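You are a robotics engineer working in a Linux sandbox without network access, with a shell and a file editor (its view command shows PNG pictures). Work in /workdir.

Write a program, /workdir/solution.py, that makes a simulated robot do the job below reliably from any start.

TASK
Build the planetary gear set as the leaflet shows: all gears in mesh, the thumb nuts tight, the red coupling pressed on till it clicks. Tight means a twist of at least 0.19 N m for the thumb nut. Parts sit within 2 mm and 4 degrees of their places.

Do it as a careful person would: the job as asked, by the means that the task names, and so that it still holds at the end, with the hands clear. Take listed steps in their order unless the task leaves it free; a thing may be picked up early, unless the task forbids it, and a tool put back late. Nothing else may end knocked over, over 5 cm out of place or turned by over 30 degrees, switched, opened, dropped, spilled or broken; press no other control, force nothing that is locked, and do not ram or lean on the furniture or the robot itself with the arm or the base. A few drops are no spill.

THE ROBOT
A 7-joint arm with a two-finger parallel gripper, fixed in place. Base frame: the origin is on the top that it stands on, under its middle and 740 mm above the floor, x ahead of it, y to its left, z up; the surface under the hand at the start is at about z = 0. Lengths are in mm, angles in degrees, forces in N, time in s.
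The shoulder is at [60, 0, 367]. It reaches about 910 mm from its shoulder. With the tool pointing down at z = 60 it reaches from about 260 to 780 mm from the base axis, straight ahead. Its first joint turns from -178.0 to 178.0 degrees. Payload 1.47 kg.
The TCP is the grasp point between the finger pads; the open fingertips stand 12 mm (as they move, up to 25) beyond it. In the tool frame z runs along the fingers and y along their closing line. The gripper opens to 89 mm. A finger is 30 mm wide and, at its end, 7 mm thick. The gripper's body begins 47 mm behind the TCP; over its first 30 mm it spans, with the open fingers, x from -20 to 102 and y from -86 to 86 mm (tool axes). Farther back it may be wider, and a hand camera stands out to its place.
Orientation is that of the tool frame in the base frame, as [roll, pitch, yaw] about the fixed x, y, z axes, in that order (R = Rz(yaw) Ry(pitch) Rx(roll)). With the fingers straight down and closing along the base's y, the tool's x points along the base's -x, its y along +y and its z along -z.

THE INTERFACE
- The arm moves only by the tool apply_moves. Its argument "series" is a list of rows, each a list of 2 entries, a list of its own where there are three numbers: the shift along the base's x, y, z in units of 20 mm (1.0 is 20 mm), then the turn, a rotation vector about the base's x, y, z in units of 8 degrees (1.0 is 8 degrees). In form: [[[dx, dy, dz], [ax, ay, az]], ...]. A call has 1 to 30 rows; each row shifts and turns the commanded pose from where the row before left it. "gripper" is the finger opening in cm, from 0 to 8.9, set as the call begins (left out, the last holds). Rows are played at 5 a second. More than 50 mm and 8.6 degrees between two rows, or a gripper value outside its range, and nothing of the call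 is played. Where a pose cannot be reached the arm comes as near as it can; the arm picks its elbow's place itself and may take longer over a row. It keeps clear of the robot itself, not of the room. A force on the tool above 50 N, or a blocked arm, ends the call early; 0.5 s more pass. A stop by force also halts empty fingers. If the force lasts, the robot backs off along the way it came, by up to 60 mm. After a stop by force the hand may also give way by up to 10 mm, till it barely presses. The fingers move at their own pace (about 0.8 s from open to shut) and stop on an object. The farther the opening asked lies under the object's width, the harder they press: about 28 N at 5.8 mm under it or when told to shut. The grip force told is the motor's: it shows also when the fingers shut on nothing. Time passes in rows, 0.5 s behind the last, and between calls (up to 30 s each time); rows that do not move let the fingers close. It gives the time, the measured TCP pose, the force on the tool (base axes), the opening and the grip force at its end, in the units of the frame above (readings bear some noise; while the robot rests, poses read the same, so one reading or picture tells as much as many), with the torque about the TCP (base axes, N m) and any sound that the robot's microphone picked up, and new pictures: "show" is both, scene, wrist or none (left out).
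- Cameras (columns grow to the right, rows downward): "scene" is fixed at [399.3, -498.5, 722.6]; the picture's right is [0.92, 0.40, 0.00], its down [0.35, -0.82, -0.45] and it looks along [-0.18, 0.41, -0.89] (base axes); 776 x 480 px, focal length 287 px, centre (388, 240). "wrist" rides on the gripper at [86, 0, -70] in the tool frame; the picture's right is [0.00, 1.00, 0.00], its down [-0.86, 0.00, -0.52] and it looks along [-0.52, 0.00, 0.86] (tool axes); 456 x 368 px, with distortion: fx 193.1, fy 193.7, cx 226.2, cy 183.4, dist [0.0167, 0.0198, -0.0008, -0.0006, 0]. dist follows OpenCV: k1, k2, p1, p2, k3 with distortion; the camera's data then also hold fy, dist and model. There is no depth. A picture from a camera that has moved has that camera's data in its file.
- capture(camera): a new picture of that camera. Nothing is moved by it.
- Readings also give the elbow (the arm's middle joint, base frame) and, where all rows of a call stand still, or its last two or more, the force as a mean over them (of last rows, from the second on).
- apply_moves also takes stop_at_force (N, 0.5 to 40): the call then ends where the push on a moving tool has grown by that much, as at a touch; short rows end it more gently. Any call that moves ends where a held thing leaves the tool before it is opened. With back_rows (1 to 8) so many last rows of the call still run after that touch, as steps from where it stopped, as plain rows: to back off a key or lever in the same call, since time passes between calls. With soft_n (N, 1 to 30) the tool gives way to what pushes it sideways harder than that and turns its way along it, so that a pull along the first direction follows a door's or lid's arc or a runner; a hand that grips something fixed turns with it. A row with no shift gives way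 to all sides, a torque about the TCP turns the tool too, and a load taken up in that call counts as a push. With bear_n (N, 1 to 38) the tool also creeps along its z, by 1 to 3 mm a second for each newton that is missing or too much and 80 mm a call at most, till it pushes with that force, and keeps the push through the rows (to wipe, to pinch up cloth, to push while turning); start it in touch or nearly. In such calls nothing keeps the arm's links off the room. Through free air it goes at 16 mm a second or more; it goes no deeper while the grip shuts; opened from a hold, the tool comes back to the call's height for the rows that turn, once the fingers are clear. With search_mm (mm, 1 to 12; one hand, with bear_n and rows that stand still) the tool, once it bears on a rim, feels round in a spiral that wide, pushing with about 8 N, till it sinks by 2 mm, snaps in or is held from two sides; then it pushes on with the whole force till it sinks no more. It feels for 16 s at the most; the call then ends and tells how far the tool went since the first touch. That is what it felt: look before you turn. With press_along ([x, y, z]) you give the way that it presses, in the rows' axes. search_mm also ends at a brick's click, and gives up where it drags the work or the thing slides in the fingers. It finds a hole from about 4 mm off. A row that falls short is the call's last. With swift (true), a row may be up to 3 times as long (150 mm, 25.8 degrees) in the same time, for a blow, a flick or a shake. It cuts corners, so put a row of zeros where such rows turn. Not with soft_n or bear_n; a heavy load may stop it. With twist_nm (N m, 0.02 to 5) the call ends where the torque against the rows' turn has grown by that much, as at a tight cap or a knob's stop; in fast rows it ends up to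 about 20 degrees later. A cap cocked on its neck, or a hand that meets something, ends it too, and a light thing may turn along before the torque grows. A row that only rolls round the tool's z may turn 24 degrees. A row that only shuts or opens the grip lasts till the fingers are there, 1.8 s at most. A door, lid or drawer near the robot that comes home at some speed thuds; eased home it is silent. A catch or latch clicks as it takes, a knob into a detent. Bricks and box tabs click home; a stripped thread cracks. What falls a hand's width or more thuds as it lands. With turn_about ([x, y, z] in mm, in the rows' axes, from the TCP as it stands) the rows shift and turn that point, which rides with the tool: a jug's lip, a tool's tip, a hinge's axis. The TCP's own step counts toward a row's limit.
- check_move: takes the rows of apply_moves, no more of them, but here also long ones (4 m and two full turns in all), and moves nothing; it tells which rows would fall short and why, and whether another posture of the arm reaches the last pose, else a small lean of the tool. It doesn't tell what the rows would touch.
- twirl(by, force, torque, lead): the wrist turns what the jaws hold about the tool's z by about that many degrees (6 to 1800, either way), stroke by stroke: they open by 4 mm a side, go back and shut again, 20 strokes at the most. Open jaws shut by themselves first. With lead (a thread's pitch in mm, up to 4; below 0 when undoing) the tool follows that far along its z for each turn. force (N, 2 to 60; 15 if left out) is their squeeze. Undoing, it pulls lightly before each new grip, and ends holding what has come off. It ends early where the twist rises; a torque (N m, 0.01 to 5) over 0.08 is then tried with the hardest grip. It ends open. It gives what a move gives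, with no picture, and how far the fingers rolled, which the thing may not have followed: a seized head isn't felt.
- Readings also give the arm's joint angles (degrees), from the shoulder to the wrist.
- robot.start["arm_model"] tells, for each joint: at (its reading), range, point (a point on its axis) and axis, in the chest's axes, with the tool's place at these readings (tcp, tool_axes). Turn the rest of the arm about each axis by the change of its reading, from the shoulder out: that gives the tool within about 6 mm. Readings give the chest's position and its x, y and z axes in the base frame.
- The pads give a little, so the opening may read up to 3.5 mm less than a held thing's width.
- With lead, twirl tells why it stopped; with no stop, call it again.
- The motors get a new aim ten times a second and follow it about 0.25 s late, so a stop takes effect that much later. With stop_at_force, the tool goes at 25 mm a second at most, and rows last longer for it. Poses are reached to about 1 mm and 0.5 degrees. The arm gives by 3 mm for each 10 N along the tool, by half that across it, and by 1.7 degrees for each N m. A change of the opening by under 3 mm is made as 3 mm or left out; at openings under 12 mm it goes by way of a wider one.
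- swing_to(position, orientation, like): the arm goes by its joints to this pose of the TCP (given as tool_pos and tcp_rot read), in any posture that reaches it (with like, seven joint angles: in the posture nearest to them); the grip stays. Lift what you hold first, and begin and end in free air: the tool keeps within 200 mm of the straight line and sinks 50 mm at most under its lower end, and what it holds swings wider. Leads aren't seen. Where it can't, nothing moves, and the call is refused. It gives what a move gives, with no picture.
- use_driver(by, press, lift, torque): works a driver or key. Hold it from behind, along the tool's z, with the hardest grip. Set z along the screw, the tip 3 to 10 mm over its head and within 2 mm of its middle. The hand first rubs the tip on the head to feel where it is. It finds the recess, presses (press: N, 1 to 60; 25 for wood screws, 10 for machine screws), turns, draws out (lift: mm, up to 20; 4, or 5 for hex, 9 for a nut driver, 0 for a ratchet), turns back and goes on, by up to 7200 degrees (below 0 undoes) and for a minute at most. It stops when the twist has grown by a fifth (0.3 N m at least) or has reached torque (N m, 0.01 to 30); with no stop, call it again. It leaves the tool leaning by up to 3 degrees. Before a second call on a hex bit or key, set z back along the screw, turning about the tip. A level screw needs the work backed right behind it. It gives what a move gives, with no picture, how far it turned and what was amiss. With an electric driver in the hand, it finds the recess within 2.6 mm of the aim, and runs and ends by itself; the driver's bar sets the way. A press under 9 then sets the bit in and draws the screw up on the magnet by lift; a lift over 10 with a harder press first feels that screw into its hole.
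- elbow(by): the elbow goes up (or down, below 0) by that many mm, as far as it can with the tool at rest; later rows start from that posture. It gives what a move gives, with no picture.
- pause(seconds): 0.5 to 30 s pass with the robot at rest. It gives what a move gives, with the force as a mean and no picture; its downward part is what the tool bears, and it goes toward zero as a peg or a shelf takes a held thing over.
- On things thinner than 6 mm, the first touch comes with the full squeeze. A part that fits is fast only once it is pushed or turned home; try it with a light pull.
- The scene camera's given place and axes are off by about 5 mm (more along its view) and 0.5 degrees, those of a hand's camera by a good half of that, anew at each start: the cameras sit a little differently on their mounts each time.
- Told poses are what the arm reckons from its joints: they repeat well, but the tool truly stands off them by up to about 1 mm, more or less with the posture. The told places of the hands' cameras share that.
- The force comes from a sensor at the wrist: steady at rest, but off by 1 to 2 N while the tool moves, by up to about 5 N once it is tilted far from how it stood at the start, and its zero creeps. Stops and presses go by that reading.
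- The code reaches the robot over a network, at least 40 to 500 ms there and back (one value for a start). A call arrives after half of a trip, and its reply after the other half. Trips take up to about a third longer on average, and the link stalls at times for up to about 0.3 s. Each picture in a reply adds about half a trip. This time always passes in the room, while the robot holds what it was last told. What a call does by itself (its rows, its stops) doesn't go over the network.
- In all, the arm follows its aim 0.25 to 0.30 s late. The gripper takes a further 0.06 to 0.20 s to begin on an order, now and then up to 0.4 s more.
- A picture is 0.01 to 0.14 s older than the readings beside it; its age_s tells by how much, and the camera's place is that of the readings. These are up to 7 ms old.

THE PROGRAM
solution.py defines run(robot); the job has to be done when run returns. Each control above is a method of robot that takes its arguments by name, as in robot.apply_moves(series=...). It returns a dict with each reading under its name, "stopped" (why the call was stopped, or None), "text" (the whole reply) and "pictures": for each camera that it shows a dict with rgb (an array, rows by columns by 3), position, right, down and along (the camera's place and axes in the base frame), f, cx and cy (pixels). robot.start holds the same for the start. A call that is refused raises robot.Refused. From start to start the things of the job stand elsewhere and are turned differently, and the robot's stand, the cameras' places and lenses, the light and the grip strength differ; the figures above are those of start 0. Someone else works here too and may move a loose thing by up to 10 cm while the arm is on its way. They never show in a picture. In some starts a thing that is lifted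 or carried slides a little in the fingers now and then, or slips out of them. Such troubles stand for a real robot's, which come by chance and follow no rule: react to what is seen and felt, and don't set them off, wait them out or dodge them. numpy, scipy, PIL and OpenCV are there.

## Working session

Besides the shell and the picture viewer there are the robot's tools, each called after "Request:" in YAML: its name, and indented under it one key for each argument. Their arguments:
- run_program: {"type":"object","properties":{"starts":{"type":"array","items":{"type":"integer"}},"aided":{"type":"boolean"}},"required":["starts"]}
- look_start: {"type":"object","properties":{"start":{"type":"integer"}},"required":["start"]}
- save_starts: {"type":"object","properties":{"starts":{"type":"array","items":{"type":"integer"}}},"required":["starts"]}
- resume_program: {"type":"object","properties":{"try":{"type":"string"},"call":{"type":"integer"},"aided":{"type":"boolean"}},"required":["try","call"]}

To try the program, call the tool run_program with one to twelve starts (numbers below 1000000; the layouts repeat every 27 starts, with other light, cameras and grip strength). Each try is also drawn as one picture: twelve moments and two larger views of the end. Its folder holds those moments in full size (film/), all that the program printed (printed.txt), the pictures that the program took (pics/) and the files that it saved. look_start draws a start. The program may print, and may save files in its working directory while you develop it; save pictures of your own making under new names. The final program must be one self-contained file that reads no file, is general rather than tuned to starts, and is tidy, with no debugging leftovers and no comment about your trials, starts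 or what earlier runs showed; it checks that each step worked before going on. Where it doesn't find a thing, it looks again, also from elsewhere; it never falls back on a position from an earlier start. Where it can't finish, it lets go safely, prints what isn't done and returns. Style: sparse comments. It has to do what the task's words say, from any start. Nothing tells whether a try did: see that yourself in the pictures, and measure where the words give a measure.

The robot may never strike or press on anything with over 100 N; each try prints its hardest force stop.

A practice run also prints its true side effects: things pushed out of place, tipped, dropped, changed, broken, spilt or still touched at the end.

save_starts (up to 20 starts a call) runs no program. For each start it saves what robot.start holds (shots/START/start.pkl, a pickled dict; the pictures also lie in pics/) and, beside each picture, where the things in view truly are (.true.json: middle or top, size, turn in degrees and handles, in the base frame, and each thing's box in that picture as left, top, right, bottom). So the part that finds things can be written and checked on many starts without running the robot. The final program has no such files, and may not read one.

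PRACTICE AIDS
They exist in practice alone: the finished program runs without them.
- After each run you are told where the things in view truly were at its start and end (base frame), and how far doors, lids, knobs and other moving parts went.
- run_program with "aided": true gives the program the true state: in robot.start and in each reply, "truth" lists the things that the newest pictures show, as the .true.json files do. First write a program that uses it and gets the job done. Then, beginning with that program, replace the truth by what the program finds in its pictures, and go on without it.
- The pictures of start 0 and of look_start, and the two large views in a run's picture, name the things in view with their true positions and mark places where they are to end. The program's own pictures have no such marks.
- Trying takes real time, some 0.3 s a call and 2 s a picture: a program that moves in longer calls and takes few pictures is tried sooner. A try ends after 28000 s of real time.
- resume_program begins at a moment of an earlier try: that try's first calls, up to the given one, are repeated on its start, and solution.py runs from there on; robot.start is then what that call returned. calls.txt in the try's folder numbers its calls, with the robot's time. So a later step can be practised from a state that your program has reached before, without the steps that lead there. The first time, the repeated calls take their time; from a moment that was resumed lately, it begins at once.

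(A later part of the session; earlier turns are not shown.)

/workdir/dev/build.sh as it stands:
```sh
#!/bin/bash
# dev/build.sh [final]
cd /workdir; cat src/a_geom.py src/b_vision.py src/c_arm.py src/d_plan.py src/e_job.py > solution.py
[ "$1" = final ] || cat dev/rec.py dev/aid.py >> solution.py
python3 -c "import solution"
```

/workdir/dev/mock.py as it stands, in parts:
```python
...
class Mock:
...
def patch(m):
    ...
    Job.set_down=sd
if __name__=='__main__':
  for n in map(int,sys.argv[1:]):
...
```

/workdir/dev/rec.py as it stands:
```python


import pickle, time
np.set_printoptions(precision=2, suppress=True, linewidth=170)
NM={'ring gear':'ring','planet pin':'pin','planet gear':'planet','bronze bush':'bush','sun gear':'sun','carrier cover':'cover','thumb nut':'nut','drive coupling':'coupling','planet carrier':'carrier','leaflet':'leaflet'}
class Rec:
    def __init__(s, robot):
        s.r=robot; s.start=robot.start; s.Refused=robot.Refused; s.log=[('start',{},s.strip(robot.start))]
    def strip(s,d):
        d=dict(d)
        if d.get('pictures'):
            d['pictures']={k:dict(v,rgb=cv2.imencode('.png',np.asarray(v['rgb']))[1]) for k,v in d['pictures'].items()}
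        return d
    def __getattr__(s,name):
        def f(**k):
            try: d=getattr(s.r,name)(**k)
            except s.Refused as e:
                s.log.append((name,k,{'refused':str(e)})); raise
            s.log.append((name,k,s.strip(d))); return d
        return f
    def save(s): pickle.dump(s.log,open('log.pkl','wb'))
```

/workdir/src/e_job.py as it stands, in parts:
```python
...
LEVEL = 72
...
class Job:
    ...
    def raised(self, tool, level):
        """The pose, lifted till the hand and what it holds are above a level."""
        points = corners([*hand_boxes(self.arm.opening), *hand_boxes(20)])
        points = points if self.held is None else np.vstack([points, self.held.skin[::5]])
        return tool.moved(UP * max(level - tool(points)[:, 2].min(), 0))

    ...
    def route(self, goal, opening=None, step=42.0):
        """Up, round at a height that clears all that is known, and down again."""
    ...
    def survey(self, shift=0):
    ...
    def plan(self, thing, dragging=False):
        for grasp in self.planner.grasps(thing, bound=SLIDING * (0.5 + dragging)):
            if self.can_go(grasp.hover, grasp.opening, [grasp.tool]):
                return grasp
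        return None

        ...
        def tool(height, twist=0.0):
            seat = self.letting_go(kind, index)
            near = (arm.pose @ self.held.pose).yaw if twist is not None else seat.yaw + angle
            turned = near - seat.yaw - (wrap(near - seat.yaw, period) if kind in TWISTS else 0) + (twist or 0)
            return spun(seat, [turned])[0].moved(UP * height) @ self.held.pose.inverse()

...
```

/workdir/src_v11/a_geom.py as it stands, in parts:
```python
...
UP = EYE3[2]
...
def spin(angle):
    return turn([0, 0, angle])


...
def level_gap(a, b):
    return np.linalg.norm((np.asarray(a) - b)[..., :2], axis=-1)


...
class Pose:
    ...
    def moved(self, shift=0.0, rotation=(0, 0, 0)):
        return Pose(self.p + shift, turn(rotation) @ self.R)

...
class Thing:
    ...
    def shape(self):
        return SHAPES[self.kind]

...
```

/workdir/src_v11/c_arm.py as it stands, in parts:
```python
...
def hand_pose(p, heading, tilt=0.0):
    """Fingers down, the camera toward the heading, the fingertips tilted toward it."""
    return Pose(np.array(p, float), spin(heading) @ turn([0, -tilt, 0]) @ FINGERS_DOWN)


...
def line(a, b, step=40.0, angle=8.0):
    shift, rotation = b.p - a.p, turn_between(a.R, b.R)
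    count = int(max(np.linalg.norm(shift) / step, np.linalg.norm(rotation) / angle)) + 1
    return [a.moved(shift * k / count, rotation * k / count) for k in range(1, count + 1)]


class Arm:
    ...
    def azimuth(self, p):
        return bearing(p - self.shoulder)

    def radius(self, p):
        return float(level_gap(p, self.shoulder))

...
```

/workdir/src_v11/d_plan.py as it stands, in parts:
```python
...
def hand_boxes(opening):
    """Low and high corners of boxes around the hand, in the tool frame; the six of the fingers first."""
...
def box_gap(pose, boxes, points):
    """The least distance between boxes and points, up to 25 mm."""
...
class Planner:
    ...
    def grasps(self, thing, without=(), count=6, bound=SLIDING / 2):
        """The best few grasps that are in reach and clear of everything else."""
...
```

```bash
cd /workdir && export OMP_NUM_THREADS=1 OPENBLAS_NUM_THREADS=1; (python3 dev/mock.py 23 4 $(seq 0 2 26 | grep -v -x 4) > dev/mA.txt 2>&1 &) ; timeout 570 python3 dev/mock.py $(seq 1 2 25 | grep -v -x 23) > dev/mB.txt 2>&1; cat dev/mA.txt dev/mB.txt | grep -v "^The gear set is built" | cut -c1-420
```

```text
== 23 14
   cpu 45 clock 976 calls 610 pics 75: bush r802 cost 41 tilt 35 lean 0; setdown bush 0; pin r223 cost 4 tilt 10 lean 0; sun r212 cost 8 tilt 20 lean 0; cover r736 cost 25 tilt 15 lean 0; setdown cover 0; nut r162 cost 17 tilt 20 lean 0; coupling r770 cost 11 tilt 20 lean 0
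== 4 14
   cpu 32 clock 969 calls 610 pics 75: bush r806 cost 42 tilt 40 lean 0; setdown bush 0; planet r158 cost 33 tilt 20 lean 0; sun r218 cost -0 tilt 15 lean 0; coupling r787 cost 23 tilt 30 lean 0; setdown coupling 0
== 0 14
   cpu 32 clock 943 calls 599 pics 72: planet r749 cost 23 tilt 15 lean 0; sun r777 cost 4 tilt 20 lean 0; cover r151 cost 35 tilt 30 lean 0; setdown cover 0
== 2 14
   cpu 31 clock 972 calls 614 pics 75: planet r115 cost 42 tilt 35 lean 0; setdown planet 0; sun r195 cost 2 tilt 20 lean 0; coupling r797 cost 24 tilt 30 lean 0; setdown coupling 0
== 6 14
   cpu 30 clock 946 calls 599 pics 72: planet r222 cost 20 tilt 15 lean 0; cover r792 cost 36 tilt 30 lean 0; setdown cover 0
== 8 14
   cpu 39 clock 957 calls 601 pics 73: ring r775 cost 1022 tilt 20 lean 0; pin r209 cost 6 tilt 15 lean 0; planet r125 cost 42 tilt 35 lean 0; setdown planet 0; nut r233 cost 5 tilt 10 lean 0; nut r212 cost 8 tilt 15 lean 0
== 10 14
   cpu 57 clock 1033 calls 637 pics 81: bush r106 cost 40 tilt 35 lean 0; setdown bush 0; pin r777 cost 13 tilt 20 lean 0; planet r767 cost 27 tilt 20 lean 0; sun r629 cost 111 tilt 1 lean 104; setdown sun 104; sun r330 cost 46 tilt 59 lean 104; setdown sun 0; cover r263 cost 22 tilt 10 lean 0; nut r805 cost 29 tilt 35 lean 0; setdown nut 0
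== 12 14
   cpu 38 clock 952 calls 599 pics 72: bush r154 cost 36 tilt 25 lean 0; setdown bush 0; planet r755 cost 26 tilt 20 lean 0; nut r722 cost 63 tilt 10 lean 0; nut r766 cost 13 tilt 20 lean 0
== 14 14
   cpu 46 clock 946 calls 591 pics 72: planet r147 cost 50 tilt 25 lean 0; setdown planet 0; nut r212 cost 8 tilt 10 lean 0; nut r162 cost 17 tilt 20 lean 0; coupling r771 cost 11 tilt 20 lean 0
== 16 14
   cpu 30 clock 951 calls 599 pics 72: pin r227 cost 3 tilt 10 lean 0; sun r186 cost 2 tilt 20 lean 0; cover r821 cost 46 tilt 35 lean 0; setdown cover 0
== 1 14
   cpu 37 clock 928 calls 580 pics 69: pin r780 cost 15 tilt 20 lean 0; planet r769 cost 28 tilt 20 lean 0; nut r705 cost 4 tilt 5 lean 0; coupling r172 cost 22 tilt 20 lean 0
== 3 14
   cpu 28 clock 943 calls 595 pics 72: sun r220 cost -0 tilt 15 lean 0; cover r789 cost 35 tilt 30 lean 0; setdown cover 0; coupling r769 cost 10 tilt 20 lean 0
== 5 14
   cpu 33 clock 950 calls 599 pics 72: bush r114 cost 40 tilt 35 lean 0; setdown bush 0; pin r715 cost 2 tilt 5 lean 0; planet r770 cost 28 tilt 20 lean 0; sun r728 cost -2 tilt 10 lean 0; cover r219 cost 25 tilt 15 lean 0
== 7 14
   cpu 36 clock 991 calls 620 pics 76: ring r778 cost 1024 tilt 20 lean 0; pin r221 cost 5 tilt 10 lean 0; planet r141 cost 40 tilt 25 lean 0; setdown planet 0; cover r726 cost 25 tilt 10 lean 0; setdown cover 0
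== 9 14
   cpu 26 clock 920 calls 584 pics 69: pin r195 cost 7 tilt 20 lean 0; cover r762 cost 32 tilt 20 lean 0
== 11 14
   cpu 35 clock 927 calls 576 pics 69: pin r721 cost 2 tilt 10 lean 0; pin r743 cost 5 tilt 15 lean 0; sun r782 cost 7 tilt 20 lean 0; cover r198 cost 38 tilt 15 lean 0
== 13 14
   cpu 36 clock 965 calls 606 pics 75: bush r223 cost 29 tilt 10 lean 0; setdown bush 0; pin r766 cost 33 tilt 40 lean 0; setdown pin 0; sun r771 cost 2 tilt 20 lean 0
== 15 14
   cpu 29 clock 940 calls 595 pics 72: pin r188 cost 8 tilt 20 lean 0; coupling r809 cost 28 tilt 40 lean 0; setdown coupling 0
== 17 14
   cpu 35 clock 955 calls 599 pics 72: bush r258 cost 23 tilt 0 lean 0; pin r196 cost 10 tilt 20 lean 0; pin r194 cost 7 tilt 20 lean 0; planet r190 cost 27 tilt 20 lean 0; cover r810 cost 41 tilt 35 lean 0; setdown cover 0
== 19 14
   cpu 30 clock 947 calls 591 pics 72: pin r234 cost 1 tilt 10 lean 0; pin r195 cost 7 tilt 20 lean 0; sun r214 cost -0 tilt 15 lean 0; cover r783 cost 35 tilt 30 lean 0; setdown cover 0
== 21 14
   cpu 36 clock 968 calls 614 pics 75: cover r807 cost 39 tilt 35 lean 0; setdown cover 0; nut r216 cost 10 tilt 10 lean 0; nut r208 cost 8 tilt 15 lean 0; coupling r805 cost 26 tilt 35 lean 0; setdown coupling 0
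== 25 14
   cpu 42 clock 971 calls 606 pics 75: planet r194 cost 27 tilt 20 lean 0; sun r223 cost -0 tilt 15 lean 0; cover r794 cost 75 tilt 35 lean 0; setdown cover 0; coupling r793 cost 23 tilt 30 lean 0; setdown coupling 0
```

```bash
cd /workdir && export OMP_NUM_THREADS=1 OPENBLAS_NUM_THREADS=1; cat > dev/t31.py <<'EOF'
"""random parts near the leaflet: routes there and back against the leaflet"""
exec(open('dev/mock.py').read().split("if __name__")[0])
rng=np.random.default_rng(1); n_ok=n_none=n_tr=0; worst=[]
for n in map(int,sys.argv[1:]):
    m=Mock(n); patch(m); job=Job(m); job.site.carrier=m.car; job.site.survey([]); job.site.loose=[]
    L=Pose(np.array(m.leaf['centre'])*(1,1,0),spin(m.leaf['yaw'])); home=hand_pose(m.car.p+UP*110,job.arm.azimuth(m.car.p),5)
    for k in range(14):
        kind=rng.choice(['pin','planet','sun','nut','cover']); end=rng.choice([-1,1])
        p=L([end*rng.uniform(150,320),rng.uniform(-170,20),0])
        t=Thing(kind,Pose(p),1.3)
        if level_gap(m.leafpts[m.leafpts[:,2]<20],p).min()<t.shape.radius+12 or not 150<job.arm.radius(p)<820 or np.hypot(*p[:2])<170: continue
        job.site.loose=[t]; job.held=None; m.pose=job.arm.pose=home; job.arm.opening=70
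        g=job.plan(t)
        if g is None: n_none+=1; print(n,kind,p.round(),'no grasp',len(job.planner.grasps(t))); continue
        gap=lambda path,op:min(box_gap(x,hand_boxes(op),m.leafpts) for a,b in zip([job.arm.pose]+path,path) for x in line(a,b,8))
        try:
            g1=gap(job.route(job.raised(g.hover,LEVEL-4),g.opening),g.opening)
            job.arm.pose=g.tool.moved(UP*45); job.arm.opening=g.width; job.held=Thing(kind,g.held); job.site.loose=[]
            g2=gap(job.route(hand_pose(m.car.p+UP*130,job.arm.azimuth(m.car.p),180-g.tool.lean)),g.width)
            n_ok+=1; worst.append(min(g1,g2))
            if min(g1,g2)<5: print(n,kind,p.round(),'gaps',round(g1,1),round(g2,1))
        except Trouble as e: n_tr+=1; print(n,kind,p.round(),e)
print(n_ok,n_none,n_tr,np.sort(worst)[:8].round(1))
EOF
timeout 560 python3 dev/t31.py 23 5 24 15 18 20 8 10; tail -15 dev/mA.txt | grep -v "^The gear set is built" | cut -c1-420; grep -c "is built" dev/mA.txt dev/mB.txt; grep -c -E "hits|rammed|Stopped|free way" dev/mA.txt dev/mB.txt
```

```text
23 pin [ 730. -239.    0.] no grasp 0
23 sun [ 328. -171.    0.] no grasp 0
23 sun [ 244. -227.    0.] no grasp 6
23 planet [ 757. -215.    0.] no grasp 0
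5 sun [714. 324.   0.] no grasp 0
5 pin [188. 302.   0.] gaps 2.8 8.0
5 nut [660. 333.   0.] no grasp 0
5 planet [313. 337.   0.] no grasp 0
5 nut [327. 297.   0.] no grasp 0
24 planet [  31. -288.    0.] gaps 2.6 9.3
15 pin [ 213. -380.    0.] gaps 2.9 6.5
15 nut [ 244. -404.    0.] gaps 10.4 2.9
15 nut [ 324. -369.    0.] no grasp 0
18 cover [143. 184.   0.] no grasp 0
18 pin [173. 151.   0.] no grasp 0
20 sun [ 608. -222.    0.] no grasp 0
20 sun [ 257. -312.    0.] gaps 0.0 0.0
20 nut [ 595. -237.    0.] no grasp 0
8 sun [ 154. -201.    0.] gaps 4.4 11.7
8 nut [ 158. -311.    0.] gaps 2.1 4.6
8 nut [ 602. -281.    0.] gaps 0.0 0.0
10 cover [ 51. 197.   0.] no grasp 0
10 planet [ 87. 392.   0.] no grasp 0
52 15 0 [0.  0.  2.1 2.6 2.8 2.9 2.9 4.4]
== 18 14
   cpu 28 clock 915 calls 576 pics 69: sun r712 cost -4 tilt 5 lean 0; nut r749 cost 10 tilt 15 lean 0
== 20 14
   cpu 38 clock 966 calls 610 pics 75: bush r262 cost 20 tilt 0 lean 0; pin r100 cost 41 tilt 40 lean 0; setdown pin 0; sun r191 cost 2 tilt 20 lean 0; cover r788 cost 35 tilt 30 lean 0; setdown cover 0
== 22 14
   cpu 46 clock 974 calls 606 pics 75: bush r768 cost 36 tilt 20 lean 0; setdown bush 0; pin r330 cost 66 tilt 32 lean 97; pin hits planet at [ 227. -269.   35.] in ['build', 'step', 'fit', 'lift', 'withdraw']; setdown pin 0; sun r225 cost -0 tilt 15 lean 0; nut r219 cost 6 tilt 10 lean 0
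== 24 14
   cpu 33 clock 946 calls 591 pics 72: pin r228 cost 5 tilt 10 lean 0; planet r217 cost 20 tilt 15 lean 0; cover r831 cost 51 tilt 45 lean 0; setdown cover 0; coupling r733 cost 3 tilt 10 lean 0
== 26 14
   cpu 45 clock 975 calls 610 pics 75: pin r718 cost 2 tilt 5 lean 0; sun r733 cost -0 tilt 10 lean 0; nut r735 cost 43 tilt 40 lean 0; setdown nut 0; coupling r187 cost 30 tilt 25 lean 0; setdown coupling 0
dev/mA.txt:15
dev/mB.txt:12
dev/mA.txt:1
dev/mB.txt:0
```

```bash
cd /workdir && cp -r src src_v12 && dev/build.sh final && python3 dev/lint.py && cp solution.py dev/final_v12.py
```

```text
long lines 0
```

Request:
run_program:
  starts: [1024,1025,1026,1049,1028,1036,1048,1046,1040,1030,1034,1076]
  aided: false

```text
start 1024: the program ran to its end; ended at 1147 s after 719 calls; force stops 0; side effects: none; picture: runs/030_start1024/film.png
truly, at the start (base frame, mm): planet carrier middle [503.0, 126.0, 32.0], turned 79.0 degrees; ring gear middle [708.0, 38.0, 7.0], turned 119.0 degrees; planet pin middle [483.0, -112.0, 25.0], turned 52.0 degrees; planet gear middle [264.0, 145.0, 12.0], turned -34.0 degrees; planet pin middle [544.0, -46.0, 25.0], turned 104.0 degrees; planet gear middle [253.0, -17.0, 12.0], turned 72.0 degrees; planet pin middle [398.0, -44.0, 25.0], turned 116.0 degrees; planet gear middle [399.0, -100.0, 12.0], turned 100.0 degrees; bronze bush middle [496.0, -54.0, 7.0], turned 11.0 degrees; sun gear middle [276.0, 56.0, 35.0], turned 109.0 degrees; carrier cover middle [846.0, -115.0, 9.0], turned 3.0 degrees; thumb nut middle [598.0, -160.0, 12.0], turned -13.0 degrees; thumb nut middle [257.0, -154.0, 12.0], turned 92.0 degrees; thumb nut middle [331.0, 44.0, 12.0], turned 8.0 degrees; drive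 coupling middle [853.0, -25.0, 13.0], turned 34.0 degrees; leaflet middle [445.0, -310.0, 133.0], turned -178.0 degrees
truly, at the end (base frame, mm): planet carrier middle [503.0, 127.0, 32.0], turned 79.0 degrees; ring gear middle [504.0, 128.0, 29.0], turned 75.0 degrees; planet pin middle [470.0, 133.0, 30.0], turned 68.0 degrees; planet gear middle [515.0, 95.0, 34.0], turned -21.0 degrees; planet pin middle [514.0, 95.0, 30.0], turned 103.0 degrees; planet gear middle [526.0, 152.0, 34.0], turned 51.0 degrees; planet pin middle [526.0, 152.0, 30.0], turned 123.0 degrees; planet gear middle [470.0, 134.0, 34.0], turned -165.0 degrees; carrier cover middle [503.0, 127.0, 56.0], turned 79.0 degrees; thumb nut middle [538.0, 120.0, 65.0], turned -95.0 degrees; thumb nut middle [479.0, 100.0, 65.0], turned 22.0 degrees; thumb nut middle [492.0, 161.0, 65.0], turned -90.0 degrees; drive coupling middle [503.0, 127.0, 83.0], turned 54.0 degrees
nut: the nut slipped out of the fingers
The gear set is built. The nuts hold 0.33, 0.35, 0.36 N m; the coupling clicked home.

start 1025: the program ran to its end; ended at 5204 s after 2587 calls; force stops 0; side effects: none; picture: runs/030_start1025/film.png
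truly, at the start (base frame, mm): planet carrier middle [499.0, 79.0, 32.0], turned -2.0 degrees; ring gear middle [239.0, -26.0, 7.0], turned 78.0 degrees; planet pin middle [509.0, 215.0, 25.0], turned -98.0 degrees; planet gear middle [442.0, 224.0, 12.0], turned 135.0 degrees; planet pin middle [563.0, 235.0, 25.0], turned -176.0 degrees; planet gear middle [614.0, 218.0, 12.0], turned 99.0 degrees; planet pin middle [748.0, 205.0, 25.0], turned 5.0 degrees; planet gear middle [595.0, -65.0, 12.0], turned -95.0 degrees; bronze bush middle [641.0, 36.0, 7.0], turned 93.0 degrees; sun gear middle [793.0, -20.0, 35.0], turned -114.0 degrees; carrier cover middle [260.0, 178.0, 9.0], turned -51.0 degrees; thumb nut middle [369.0, 200.0, 12.0], turned 38.0 degrees; thumb nut middle [733.0, -43.0, 12.0], turned 2.0 degrees; thumb nut middle [723.0, 317.0, 12.0], turned -154.0 degrees; drive coupling middle [152.0, 163.0, 13.0], turned 27.0 degrees; leaflet middle [455.0, 393.0, 133.0], turned -4.0 degrees
truly, at the end (base frame, mm): planet carrier middle [500.0, 79.0, 32.0], turned -2.0 degrees; ring gear middle [500.0, 78.0, 29.0], turned 171.0 degrees; planet pin middle [501.0, 112.0, 30.0], turned -117.0 degrees; planet gear middle [501.0, 112.0, 34.0], turned 126.0 degrees; planet pin middle [471.0, 62.0, 30.0], turned 167.0 degrees; planet gear middle [529.0, 61.0, 34.0], turned 149.0 degrees; planet pin middle [529.0, 61.0, 30.0], turned 2.0 degrees; planet gear middle [471.0, 62.0, 34.0], turned -162.0 degrees; carrier cover middle [501.0, 78.0, 56.0], turned -2.0 degrees; thumb nut middle [532.0, 95.0, 65.0], turned 4.0 degrees; thumb nut middle [470.0, 98.0, 65.0], turned -43.0 degrees; thumb nut middle [499.0, 43.0, 65.0], turned 167.0 degrees; drive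 coupling middle [502.0, 77.0, 89.0], turned 166.0 degrees; leaflet middle [455.0, 393.0, 133.0], turned -4.0 degrees
coupling: the coupling slipped out of the fingers
coupling: the fingers missed the coupling
coupling: the fingers missed the coupling
coupling: the coupling is not on its seat
coupling: the coupling is not on its seat
coupling: the coupling is not on its seat
coupling: the coupling is not on its seat
coupling: the coupling is not on its seat
coupling: the coupling is not on its seat
coupling: the coupling is not on its seat
coupling: the coupling is not on its seat
coupling: the coupling is not on its seat
Stopped: the coupling could not be fitted. Not done: coupling

start 1026: the program ran to its end; ended at 1023 s after 639 calls; force stops 0; side effects: none; picture: runs/030_start1026/film.png
truly, at the start (base frame, mm): planet carrier middle [400.0, -307.0, 32.0], turned -45.0 degrees; ring gear middle [137.0, -266.0, 7.0], turned -155.0 degrees; planet pin middle [412.0, -170.0, 25.0], turned -94.0 degrees; planet gear middle [529.0, -375.0, 12.0], turned 95.0 degrees; planet pin middle [325.0, -470.0, 25.0], turned 173.0 degrees; planet gear middle [438.0, -539.0, 12.0], turned 48.0 degrees; planet pin middle [526.0, -245.0, 25.0], turned 109.0 degrees; planet gear middle [700.0, -389.0, 12.0], turned -36.0 degrees; bronze bush middle [380.0, -81.0, 7.0], turned -143.0 degrees; sun gear middle [597.0, -561.0, 35.0], turned 164.0 degrees; carrier cover middle [209.0, -25.0, 9.0], turned 113.0 degrees; thumb nut middle [585.0, -269.0, 12.0], turned 15.0 degrees; thumb nut middle [284.0, -408.0, 12.0], turned 174.0 degrees; thumb nut middle [394.0, -501.0, 12.0], turned -53.0 degrees; drive coupling middle [300.0, -186.0, 13.0],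 turned -171.0 degrees; leaflet middle [650.0, -138.0, 133.0], turned -44.0 degrees
truly, at the end (base frame, mm): planet carrier middle [400.0, -307.0, 32.0], turned -45.0 degrees; ring gear middle [400.0, -307.0, 29.0], turned -127.0 degrees; planet pin middle [424.0, -284.0, 30.0], turned -107.0 degrees; planet gear middle [424.0, -284.0, 34.0], turned 68.0 degrees; planet pin middle [409.0, -340.0, 30.0], turned 167.0 degrees; planet gear middle [367.0, -298.0, 34.0], turned -4.0 degrees; planet pin middle [367.0, -298.0, 30.0], turned 95.0 degrees; planet gear middle [409.0, -340.0, 34.0], turned -51.0 degrees; carrier cover middle [400.0, -307.0, 56.0], turned 75.0 degrees; thumb nut middle [390.0, -272.0, 65.0], turned -23.0 degrees; thumb nut middle [434.0, -317.0, 65.0], turned 168.0 degrees; thumb nut middle [374.0, -333.0, 65.0], turned -154.0 degrees; drive coupling middle [400.0, -307.0, 84.0], turned 164.0 degrees; leaflet middle [650.0, -138.0, 133.0], turned -44.0 degrees
The gear set is built. The nuts hold 0.34, 0.36, 0.35 N m; the coupling clicked home.

start 1049: the program ran to its end; ended at 1400 s after 684 calls; force stops 0; side effects: none; picture: runs/030_start1049/film.png
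truly, at the start (base frame, mm): planet carrier middle [497.0, -7.0, 32.0], turned -169.0 degrees; ring gear middle [682.0, 131.0, 7.0], turned 166.0 degrees; planet pin middle [316.0, 131.0, 25.0], turned 138.0 degrees; planet gear middle [284.0, 64.0, 12.0], turned 167.0 degrees; planet pin middle [237.0, 136.0, 25.0], turned -92.0 degrees; planet gear middle [552.0, 192.0, 12.0], turned -141.0 degrees; planet pin middle [354.0, 34.0, 25.0], turned 41.0 degrees; planet gear middle [472.0, 123.0, 12.0], turned -132.0 degrees; bronze bush middle [836.0, 201.0, 7.0], turned 35.0 degrees; sun gear middle [210.0, -150.0, 35.0], turned 55.0 degrees; carrier cover middle [790.0, -96.0, 9.0], turned 34.0 degrees; thumb nut middle [199.0, 84.0, 12.0], turned 167.0 degrees; thumb nut middle [372.0, 167.0, 12.0], turned 19.0 degrees; thumb nut middle [396.0, 111.0, 12.0], turned 47.0 degrees; drive coupling middle [829.0, 44.0, 13.0], turned -61.0 degrees; leaflet middle [498.0, -223.0, 133.0], turned -180.0 degrees
truly, at the end (base frame, mm): planet carrier middle [498.0, -7.0, 32.0], turned -169.0 degrees; ring gear middle [498.0, -8.0, 29.0], turned 165.0 degrees; planet pin middle [524.0, 15.0, 30.0], turned 154.0 degrees; planet gear middle [466.0, 3.0, 34.0], turned -140.0 degrees; planet pin middle [466.0, 3.0, 30.0], turned -117.0 degrees; planet gear middle [524.0, 15.0, 34.0], turned 148.0 degrees; planet pin middle [505.0, -41.0, 30.0], turned 51.0 degrees; planet gear middle [505.0, -41.0, 34.0], turned -114.0 degrees; carrier cover middle [498.0, -8.0, 56.0], turned 72.0 degrees; thumb nut middle [491.0, 28.0, 65.0], turned 61.0 degrees; thumb nut middle [471.0, -31.0, 65.0], turned 25.0 degrees; thumb nut middle [532.0, -19.0, 65.0], turned 13.0 degrees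; drive coupling middle [498.0, -8.0, 83.0], turned -27.0 degrees; leaflet middle [498.0, -223.0, 133.0], turned -180.0 degrees
The gear set is built. The nuts hold 0.34, 0.36, 0.36 N m; the coupling clicked home.

start 1028: the program ran to its end; ended at 1537 s after 766 calls; force stops 0; side effects: none; picture: runs/030_start1028/film.png
truly, at the start (base frame, mm): planet carrier middle [530.0, -41.0, 32.0], turned 167.0 degrees; ring gear middle [708.0, 37.0, 7.0], turned 90.0 degrees; planet pin middle [559.0, -179.0, 25.0], turned 32.0 degrees; planet gear middle [339.0, 23.0, 12.0], turned 143.0 degrees; planet pin middle [401.0, -88.0, 25.0], turned 90.0 degrees; planet gear middle [175.0, -10.0, 12.0], turned -10.0 degrees; planet pin middle [403.0, -219.0, 25.0], turned -79.0 degrees; planet gear middle [270.0, -213.0, 12.0], turned -58.0 degrees; bronze bush middle [699.0, -90.0, 7.0], turned 178.0 degrees; sun gear middle [184.0, -150.0, 40.0], turned 180.0 degrees; carrier cover middle [711.0, -257.0, 9.0], turned 103.0 degrees; thumb nut middle [434.0, -173.0, 12.0], turned 174.0 degrees; thumb nut middle [561.0, 104.0, 12.0], turned 135.0 degrees; thumb nut middle [396.0, -38.0, 12.0], turned 73.0 degrees; drive coupling middle [857.0, 17.0, 13.0], turned -138.0 degrees; leaflet middle [407.0, -372.0, 133.0], turned 178.0 degrees
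truly, at the end (base frame, mm): planet carrier middle [529.0, -41.0, 32.0], turned 167.0 degrees; ring gear middle [530.0, -41.0, 29.0], turned 86.0 degrees; planet pin middle [561.0, -32.0, 30.0], turned 24.0 degrees; planet gear middle [562.0, -32.0, 34.0], turned 66.0 degrees; planet pin middle [505.0, -18.0, 30.0], turned 86.0 degrees; planet gear middle [505.0, -18.0, 34.0], turned 42.0 degrees; planet pin middle [522.0, -74.0, 30.0], turned -86.0 degrees; planet gear middle [522.0, -74.0, 34.0], turned -77.0 degrees; carrier cover middle [529.0, -41.0, 56.0], turned 47.0 degrees; thumb nut middle [495.0, -52.0, 65.0], turned 154.0 degrees; thumb nut middle [555.0, -66.0, 65.0], turned 83.0 degrees; thumb nut middle [537.0, -6.0, 65.0], turned 157.0 degrees; drive coupling middle [529.0, -41.0, 83.0], turned -140.0 degrees; leaflet middle [407.0, -372.0, 133.0], turned 178.0 degrees
planet: the planet slipped out of the fingers
nut: the nut slipped out of the fingers
The gear set is built. The nuts hold 0.36, 0.37, 0.35 N m; the coupling clicked home.

start 1036: the program ran to its end; ended at 1291 s after 748 calls; force stops 0; side effects: none; picture: runs/030_start1036/film.png
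truly, at the start (base frame, mm): planet carrier middle [418.0, 328.0, 32.0], turned 41.0 degrees; ring gear middle [300.0, 118.0, 7.0], turned 28.0 degrees; planet pin middle [459.0, 182.0, 25.0], turned 48.0 degrees; planet gear middle [248.0, 383.0, 12.0], turned 51.0 degrees; planet pin middle [721.0, 408.0, 25.0], turned 98.0 degrees; planet gear middle [583.0, 304.0, 12.0], turned 165.0 degrees; planet pin middle [312.0, 397.0, 25.0], turned -99.0 degrees; planet gear middle [575.0, 568.0, 12.0], turned 66.0 degrees; bronze bush middle [161.0, 33.0, 7.0], turned -23.0 degrees; sun gear middle [509.0, 450.0, 13.0], turned 88.0 degrees; carrier cover middle [159.0, 244.0, 9.0], turned 120.0 degrees; thumb nut middle [578.0, 397.0, 12.0], turned -18.0 degrees; thumb nut middle [383.0, 546.0, 12.0], turned -99.0 degrees; thumb nut middle [664.0, 533.0, 12.0], turned 140.0 degrees; drive coupling middle [200.0, 346.0, 13.0], turned 163.0 degrees; leaflet middle [173.0, 535.0, 133.0], turned 42.0 degrees
truly, at the end (base frame, mm): planet carrier middle [418.0, 328.0, 32.0], turned 41.0 degrees; ring gear middle [418.0, 328.0, 29.0], turned 3.0 degrees; planet pin middle [396.0, 354.0, 30.0], turned 50.0 degrees; planet gear middle [396.0, 354.0, 34.0], turned 37.0 degrees; planet pin middle [451.0, 335.0, 30.0], turned 110.0 degrees; planet pin middle [407.0, 297.0, 30.0], turned -106.0 degrees; planet gear middle [451.0, 335.0, 34.0], turned 60.0 degrees; carrier cover middle [418.0, 329.0, 56.0], turned 40.0 degrees; thumb nut middle [382.0, 321.0, 65.0], turned -60.0 degrees; thumb nut middle [429.0, 362.0, 65.0], turned -50.0 degrees; thumb nut middle [441.0, 301.0, 65.0], turned 36.0 degrees; drive coupling middle [418.0, 329.0, 83.0], turned 168.0 degrees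; leaflet middle [173.0, 535.0, 133.0], turned 42.0 degrees
The gear set is built. The nuts hold 0.34, 0.35, 0.35 N m; the coupling clicked home.

start 1048: the program ran to its end; ended at 1415 s after 699 calls; force stops 0; side effects: none; picture: runs/030_start1048/film.png
truly, at the start (base frame, mm): planet carrier middle [548.0, -21.0, 32.0], turned -93.0 degrees; ring gear middle [740.0, 13.0, 7.0], turned 48.0 degrees; planet pin middle [314.0, 7.0, 25.0], turned 136.0 degrees; planet gear middle [370.0, -96.0, 12.0], turned 6.0 degrees; planet pin middle [546.0, -156.0, 25.0], turned -123.0 degrees; planet gear middle [472.0, -167.0, 12.0], turned 32.0 degrees; planet pin middle [245.0, -273.0, 9.0], turned 169.0 degrees; planet gear middle [283.0, -282.0, 12.0], turned 94.0 degrees; bronze bush middle [811.0, -160.0, 7.0], turned 146.0 degrees; sun gear middle [272.0, 75.0, 35.0], turned 79.0 degrees; carrier cover middle [722.0, -164.0, 9.0], turned 103.0 degrees; thumb nut middle [243.0, -120.0, 12.0], turned 74.0 degrees; thumb nut middle [366.0, 12.0, 12.0], turned 95.0 degrees; thumb nut middle [442.0, -245.0, 12.0], turned 122.0 degrees; drive coupling middle [601.0, -168.0, 13.0], turned 137.0 degrees; leaflet middle [562.0, -423.0, 133.0], turned 180.0 degrees
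truly, at the end (base frame, mm): planet carrier middle [538.0, -21.0, 32.0], turned -93.0 degrees; ring gear middle [539.0, -21.0, 29.0], turned 22.0 degrees; planet pin middle [523.0, 9.0, 30.0], turned 159.0 degrees; planet pin middle [572.0, -23.0, 30.0], turned -126.0 degrees; planet gear middle [572.0, -22.0, 34.0], turned 115.0 degrees; planet pin middle [520.0, -49.0, 30.0], turned -39.0 degrees; planet gear middle [523.0, 10.0, 34.0], turned 115.0 degrees; carrier cover middle [539.0, -21.0, 56.0], turned 147.0 degrees; thumb nut middle [502.0, -19.0, 65.0], turned 81.0 degrees; thumb nut middle [558.0, 9.0, 65.0], turned 127.0 degrees; thumb nut middle [555.0, -53.0, 65.0], turned 41.0 degrees; drive coupling middle [539.0, -21.0, 83.0], turned 153.0 degrees; leaflet middle [562.0, -423.0, 133.0], turned 180.0 degrees
The gear set is built. The nuts hold 0.35, 0.34, 0.35 N m; the coupling clicked home.

start 1046: the program ran to its end; ended at 1268 s after 670 calls; force stops 0; side effects: none; picture: runs/030_start1046/film.png
truly, at the start (base frame, mm): planet carrier middle [491.0, 42.0, 32.0], turned 178.0 degrees; ring gear middle [673.0, 6.0, 7.0], turned -110.0 degrees; planet pin middle [505.0, 165.0, 25.0], turned 132.0 degrees; planet gear middle [291.0, 124.0, 12.0], turned -15.0 degrees; planet pin middle [158.0, 19.0, 25.0], turned 26.0 degrees; planet gear middle [406.0, 222.0, 12.0], turned -114.0 degrees; planet pin middle [378.0, -85.0, 25.0], turned -18.0 degrees; planet gear middle [303.0, -103.0, 12.0], turned 29.0 degrees; bronze bush middle [320.0, 29.0, 7.0], turned -3.0 degrees; sun gear middle [248.0, 31.0, 35.0], turned -34.0 degrees; carrier cover middle [846.0, 52.0, 9.0], turned -180.0 degrees; thumb nut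 middle [436.0, -106.0, 12.0], turned -171.0 degrees; thumb nut middle [607.0, 138.0, 12.0], turned 147.0 degrees; thumb nut middle [245.0, 181.0, 12.0], turned 1.0 degrees; drive coupling middle [651.0, 193.0, 13.0], turned 30.0 degrees; leaflet middle [432.0, -283.0, 133.0], turned -174.0 degrees
truly, at the end (base frame, mm): planet carrier middle [491.0, 42.0, 32.0], turned 178.0 degrees; ring gear middle [492.0, 42.0, 29.0], turned -103.0 degrees; planet pin middle [490.0, 8.0, 30.0], turned 114.0 degrees; planet gear middle [463.0, 60.0, 34.0], turned 45.0 degrees; planet pin middle [463.0, 60.0, 30.0], turned 47.0 degrees; planet gear middle [490.0, 8.0, 34.0], turned -145.0 degrees; planet pin middle [521.0, 58.0, 30.0], turned -25.0 degrees; planet gear middle [522.0, 58.0, 34.0], turned 22.0 degrees; carrier cover middle [491.0, 42.0, 56.0], turned 178.0 degrees; thumb nut middle [459.0, 25.0, 65.0], turned 177.0 degrees; thumb nut middle [522.0, 23.0, 65.0], turned 82.0 degrees; thumb nut middle [493.0, 78.0, 65.0], turned 48.0 degrees; drive coupling middle [491.0, 42.0, 83.0], turned 24.0 degrees; leaflet middle [432.0, -283.0, 133.0], turned -174.0 degrees
The gear set is built. The nuts hold 0.35, 0.34, 0.34 N m; the coupling clicked home.

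start 1040: the program ran to its end; ended at 1177 s after 728 calls; force stops 0; side effects: none; picture: runs/030_start1040/film.png
truly, at the start (base frame, mm): planet carrier middle [460.0, -26.0, 32.0], turned -84.0 degrees; ring gear middle [648.0, 13.0, 7.0], turned 98.0 degrees; planet pin middle [304.0, -253.0, 25.0], turned -94.0 degrees; planet gear middle [428.0, -153.0, 12.0], turned -12.0 degrees; planet pin middle [192.0, -259.0, 25.0], turned -10.0 degrees; planet gear middle [362.0, -186.0, 12.0], turned 89.0 degrees; planet pin middle [504.0, -183.0, 25.0], turned -56.0 degrees; planet gear middle [164.0, -104.0, 12.0], turned -72.0 degrees; bronze bush middle [346.0, -35.0, 7.0], turned 4.0 degrees; sun gear middle [295.0, -146.0, 35.0], turned -38.0 degrees; carrier cover middle [615.0, -189.0, 9.0], turned -156.0 degrees; thumb nut middle [225.0, -172.0, 12.0], turned -110.0 degrees; thumb nut middle [266.0, -51.0, 12.0], turned 147.0 degrees; thumb nut middle [210.0, 61.0, 12.0], turned 122.0 degrees; drive coupling middle [827.0, -76.0, 13.0], turned -168.0 degrees; leaflet middle [382.0, -411.0, 133.0], turned -177.0 degrees
truly, at the end (base frame, mm): planet carrier middle [460.0, -26.0, 32.0], turned -84.0 degrees; ring gear middle [460.0, -26.0, 29.0], turned 91.0 degrees; planet pin middle [440.0, 1.0, 30.0], turned -110.0 degrees; planet gear middle [494.0, -23.0, 34.0], turned -69.0 degrees; planet pin middle [446.0, -56.0, 30.0], turned -26.0 degrees; planet gear middle [440.0, 2.0, 34.0], turned 123.0 degrees; planet pin middle [494.0, -22.0, 30.0], turned -80.0 degrees; planet gear middle [446.0, -57.0, 34.0], turned -92.0 degrees; carrier cover middle [460.0, -26.0, 56.0], turned 156.0 degrees; thumb nut middle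 [481.0, -55.0, 65.0], turned -100.0 degrees; thumb nut middle [475.0, 7.0, 65.0], turned 168.0 degrees; thumb nut middle [424.0, -29.0, 65.0], turned -100.0 degrees; drive coupling middle [461.0, -26.0, 83.0], turned -158.0 degrees; leaflet middle [382.0, -411.0, 133.0], turned -177.0 degrees
nut: the nut is not where it was seen
The gear set is built. The nuts hold 0.36, 0.37, 0.37 N m; the coupling clicked home.

start 1030: the program ran to its end; ended at 1153 s after 711 calls; force stops 0; side effects: none; picture: runs/030_start1030/film.png
truly, at the start (base frame, mm): planet carrier middle [474.0, 53.0, 32.0], turned 1.0 degrees; ring gear middle [699.0, 124.0, 7.0], turned -67.0 degrees; planet pin middle [443.0, -76.0, 25.0], turned 167.0 degrees; planet gear middle [517.0, -90.0, 12.0], turned 174.0 degrees; planet pin middle [313.0, 214.0, 25.0], turned 25.0 degrees; planet gear middle [275.0, 131.0, 12.0], turned 40.0 degrees; planet pin middle [391.0, -75.0, 25.0], turned 97.0 degrees; planet gear middle [215.0, 32.0, 12.0], turned -140.0 degrees; bronze bush middle [864.0, 56.0, 7.0], turned -17.0 degrees; sun gear middle [272.0, -50.0, 40.0], turned 20.0 degrees; carrier cover middle [696.0, -58.0, 9.0], turned -167.0 degrees; thumb nut middle [339.0, 17.0, 12.0], turned -24.0 degrees; thumb nut middle [221.0, 201.0, 12.0], turned -169.0 degrees; thumb nut middle [366.0, 73.0, 12.0], turned -155.0 degrees; drive coupling middle [836.0, 134.0, 13.0], turned -143.0 degrees; leaflet middle [527.0, -266.0, 133.0], turned -171.0 degrees
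truly, at the end (base frame, mm): planet carrier middle [474.0, 52.0, 32.0], turned 1.0 degrees; ring gear middle [475.0, 52.0, 29.0], turned -24.0 degrees; planet pin middle [474.0, 86.0, 30.0], turned 160.0 degrees; planet gear middle [474.0, 86.0, 34.0], turned 178.0 degrees; planet pin middle [445.0, 35.0, 30.0], turned 13.0 degrees; planet gear middle [445.0, 35.0, 34.0], turned -37.0 degrees; planet pin middle [504.0, 36.0, 30.0], turned 110.0 degrees; planet gear middle [504.0, 35.0, 34.0], turned -110.0 degrees; carrier cover middle [475.0, 52.0, 56.0], turned -120.0 degrees; thumb nut middle [443.0, 70.0, 65.0], turned -68.0 degrees; thumb nut middle [475.0, 16.0, 65.0], turned 97.0 degrees; thumb nut middle [505.0, 71.0, 65.0], turned 139.0 degrees; drive coupling middle [475.0, 52.0, 83.0], turned -150.0 degrees; leaflet middle [527.0, -266.0, 133.0], turned -171.0 degrees
The gear set is built. The nuts hold 0.34, 0.35, 0.36 N m; the coupling clicked home.

start 1034: the program ran to its end; ended at 1484 s after 844 calls; force stops 0; side effects: none; picture: runs/030_start1034/film.png
truly, at the start (base frame, mm): planet carrier middle [491.0, 33.0, 32.0], turned -162.0 degrees; ring gear middle [834.0, -31.0, 7.0], turned -14.0 degrees; planet pin middle [264.0, 154.0, 25.0], turned 60.0 degrees; planet gear middle [355.0, 116.0, 12.0], turned 80.0 degrees; planet pin middle [250.0, -86.0, 25.0], turned 147.0 degrees; planet gear middle [372.0, 194.0, 12.0], turned -58.0 degrees; planet pin middle [351.0, 64.0, 25.0], turned -95.0 degrees; planet gear middle [182.0, 25.0, 12.0], turned -178.0 degrees; bronze bush middle [708.0, 27.0, 7.0], turned 168.0 degrees; sun gear middle [448.0, -103.0, 35.0], turned -80.0 degrees; carrier cover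 middle [483.0, 200.0, 9.0], turned 8.0 degrees; thumb nut middle [209.0, 179.0, 12.0], turned -17.0 degrees; thumb nut middle [266.0, 49.0, 12.0], turned -112.0 degrees; thumb nut middle [363.0, -66.0, 12.0], turned 101.0 degrees
truly, at the end (base frame, mm): planet carrier middle [490.0, 33.0, 32.0], turned -162.0 degrees; ring gear middle [491.0, 33.0, 29.0], turned -67.0 degrees; planet pin middle [513.0, 58.0, 30.0], turned 34.0 degrees; planet gear middle [514.0, 59.0, 34.0], turned 37.0 degrees; planet pin middle [458.0, 40.0, 30.0], turned -21.0 degrees; planet gear middle [501.0, 1.0, 34.0], turned -35.0 degrees; planet pin middle [501.0, 1.0, 30.0], turned -85.0 degrees; planet gear middle [457.0, 40.0, 34.0], turned -131.0 degrees; carrier cover middle [491.0, 33.0, 56.0], turned -42.0 degrees; thumb nut middle [466.0, 6.0, 65.0], turned -11.0 degrees; thumb nut middle [526.0, 26.0, 65.0], turned -147.0 degrees; thumb nut middle [479.0, 67.0, 65.0], turned -87.0 degrees; drive coupling middle [491.0, 34.0, 83.0], turned 169.0 degrees; leaflet middle [440.0, -282.0, 133.0], turned -175.0 degrees
ring: the ring is not where it was seen
pin: the pin slipped out of the fingers
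planet: the planet slipped out of the fingers
nut: the nut slipped out of the fingers
The gear set is built. The nuts hold 0.38, 0.35, 0.35 N m; the coupling clicked home.

start 1076: the program ran to its end; ended at 1106 s after 656 calls; force stops 0; side effects: none; picture: runs/030_start1076/film.png
truly, at the start (base frame, mm): planet carrier middle [497.0, -7.0, 32.0], turned -169.0 degrees; ring gear middle [682.0, 131.0, 7.0], turned 166.0 degrees; planet pin middle [316.0, 131.0, 25.0], turned 138.0 degrees; planet gear middle [284.0, 64.0, 12.0], turned 167.0 degrees; planet pin middle [237.0, 136.0, 25.0], turned -92.0 degrees; planet gear middle [552.0, 192.0, 12.0], turned -141.0 degrees; planet pin middle [354.0, 34.0, 25.0], turned 41.0 degrees; planet gear middle [472.0, 123.0, 12.0], turned -132.0 degrees; bronze bush middle [836.0, 201.0, 7.0], turned 35.0 degrees; sun gear middle [210.0, -150.0, 35.0], turned 55.0 degrees; carrier cover middle [790.0, -96.0, 9.0], turned 34.0 degrees; thumb nut middle [199.0, 84.0, 12.0], turned 167.0 degrees; thumb nut middle [372.0, 167.0, 12.0], turned 19.0 degrees; thumb nut middle [396.0, 111.0, 12.0], turned 47.0 degrees; drive coupling middle [829.0, 44.0, 13.0], turned -61.0 degrees
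truly, at the end (base frame, mm): planet carrier middle [497.0, -7.0, 32.0], turned -169.0 degrees; ring gear middle [497.0, -7.0, 29.0], turned 168.0 degrees; planet pin middle [523.0, 15.0, 30.0], turned 151.0 degrees; planet gear middle [465.0, 4.0, 34.0], turned -131.0 degrees; planet pin middle [465.0, 4.0, 30.0], turned -112.0 degrees; planet gear middle [523.0, 15.0, 34.0], turned 157.0 degrees; planet pin middle [504.0, -40.0, 30.0], turned 47.0 degrees; planet gear middle [504.0, -41.0, 34.0], turned -130.0 degrees; carrier cover middle [498.0, -7.0, 56.0], turned 72.0 degrees; thumb nut middle [490.0, 28.0, 65.0], turned 61.0 degrees; thumb nut middle [470.0, -31.0, 65.0], turned 30.0 degrees; thumb nut middle [531.0, -19.0, 65.0], turned 13.0 degrees; drive coupling middle [498.0, -7.0, 83.0], turned -22.0 degrees; leaflet middle [498.0, -223.0, 133.0], turned -180.0 degrees
The gear set is built. The nuts hold 0.35, 0.34, 0.33 N m; the coupling clicked home.
```

```bash
cd /workdir; cmp solution.py dev/final_v12.py && echo same; ls runs | tail -15; cat runs/030_start1025/printed.txt | tail -40; ls runs/030_start1025 runs/030_start1025/pics | tail -60
```

```text
same
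028_start1022
028_start1023
029_start1022
030_start1024
030_start1025
030_start1026
030_start1028
030_start1030
030_start1034
030_start1036
030_start1040
030_start1046
030_start1048
030_start1049
030_start1076
coupling: the coupling slipped out of the fingers
coupling: the fingers missed the coupling
coupling: the fingers missed the coupling
coupling: the coupling is not on its seat
coupling: the coupling is not on its seat
coupling: the coupling is not on its seat
coupling: the coupling is not on its seat
coupling: the coupling is not on its seat
coupling: the coupling is not on its seat
coupling: the coupling is not on its seat
coupling: the coupling is not on its seat
coupling: the coupling is not on its seat
Stopped: the coupling could not be fitted. Not done: coupling
901_wrist.json
901_wrist.png
903_wrist.json
903_wrist.png
905_wrist.json
905_wrist.png
907_wrist.json
907_wrist.png
909_wrist.json
909_wrist.png
911_wrist.json
911_wrist.png
913_wrist.json
913_wrist.png
916_wrist.json
916_wrist.png
918_wrist.json
918_wrist.png
922_wrist.json
922_wrist.png
925_wrist.json
925_wrist.png
928_wrist.json
928_wrist.png
931_wrist.json
931_wrist.png
934_wrist.json
934_wrist.png
937_wrist.json
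937_wrist.png
947_wrist.json
947_wrist.png
949_wrist.json
949_wrist.png
951_wrist.json
951_wrist.png
953_wrist.json
953_wrist.png
956_wrist.json
956_wrist.png
958_wrist.json
958_wrist.png
960_wrist.json
960_wrist.png
962_wrist.json
962_wrist.png
964_wrist.json
964_wrist.png
966_wrist.json
966_wrist.png
970_wrist.json
970_wrist.png
976_wrist.json
976_wrist.png
982_wrist.json
982_wrist.png
992_wrist.json
992_wrist.png
999_wrist.json
999_wrist.png
```

```bash
cd /workdir; ls runs/030_start1025 runs/030_start1025/film; cat runs/030_start1025/printed.txt | head -20; wc -l runs/030_start1025/calls.txt; ls runs/030_start1025/pics | wc -l; tail -60 runs/030_start1025/calls.txt | cut -c1-220
```

```text
runs/030_start1025:
calls.txt
film
film.png
pics
printed.txt
solution.py

runs/030_start1025/film:
00_0s.png
01_100s.png
02_251s.png
03_482s.png
04_816s.png
05_1267s.png
06_1727s.png
07_2641s.png
08_3117s.png
09_3651s.png
10_4499s.png
11_5204s.png
coupling: the coupling slipped out of the fingers
coupling: the fingers missed the coupling
coupling: the fingers missed the coupling
coupling: the coupling is not on its seat
coupling: the coupling is not on its seat
coupling: the coupling is not on its seat
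coupling: the coupling is not on its seat
coupling: the coupling is not on its seat
coupling: the coupling is not on its seat
coupling: the coupling is not on its seat
coupling: the coupling is not on its seat
coupling: the coupling is not on its seat
Stopped: the coupling could not be fitted. Not done: coupling
2585 runs/030_start1025/calls.txt
770
2526 5108.0 s apply_moves
2527 5109.3 s apply_moves
2528 5110.9 s apply_moves
2529 5113.6 s apply_moves
2530 5114.5 s apply_moves
2531 5115.7 s apply_moves
2532 5116.6 s apply_moves
2533 5118.3 s apply_moves
2534 5119.7 s apply_moves
2535 5127.0 s apply_moves
2536 5128.2 s apply_moves
2537 5145.5 s apply_moves
2538 5146.7 s apply_moves
2539 5148.0 s apply_moves
2540 5149.6 s apply_moves
2541 5151.5 s apply_moves
2542 5152.4 s apply_moves
2543 5154.5 s apply_moves
2544 5155.8 s apply_moves
2545 5158.0 s apply_moves
2546 5159.7 s apply_moves
2547 5160.6 s apply_moves
2548 5161.6 s apply_moves
2549 5162.5 s apply_moves
2550 5163.4 s apply_moves
2551 5164.3 s apply_moves
2552 5165.2 s apply_moves
2553 5166.1 s apply_moves
2554 5167.0 s apply_moves
2555 5167.9 s apply_moves
2556 5168.9 s apply_moves
2557 5169.8 s apply_moves
2558 5170.7 s apply_moves
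2559 5171.6 s apply_moves
2560 5173.3 s apply_moves
2561 5174.7 s apply_moves
2562 5176.6 s apply_moves
2563 5177.5 s apply_moves
2564 5179.8 s apply_moves
2565 5181.1 s apply_moves
2566 5183.4 s apply_moves
2567 5184.6 s apply_moves
2568 5186.1 s apply_moves
2569 5187.0 s apply_moves
2570 5187.9 s apply_moves
2571 5188.8 s apply_moves
2572 5189.7 s apply_moves
2573 5190.6 s apply_moves
2574 5191.5 s apply_moves
2575 5192.5 s apply_moves
2576 5193.4 s apply_moves
2577 5194.3 s apply_moves
2578 5195.2 s apply_moves
2579 5196.1 s apply_moves
2580 5197.0 s apply_moves
2581 5198.6 s apply_moves
2582 5200.1 s apply_moves
2583 5201.2 s apply_moves
2584 5202.7 s apply_moves
2585 5203.8 s apply_moves
```

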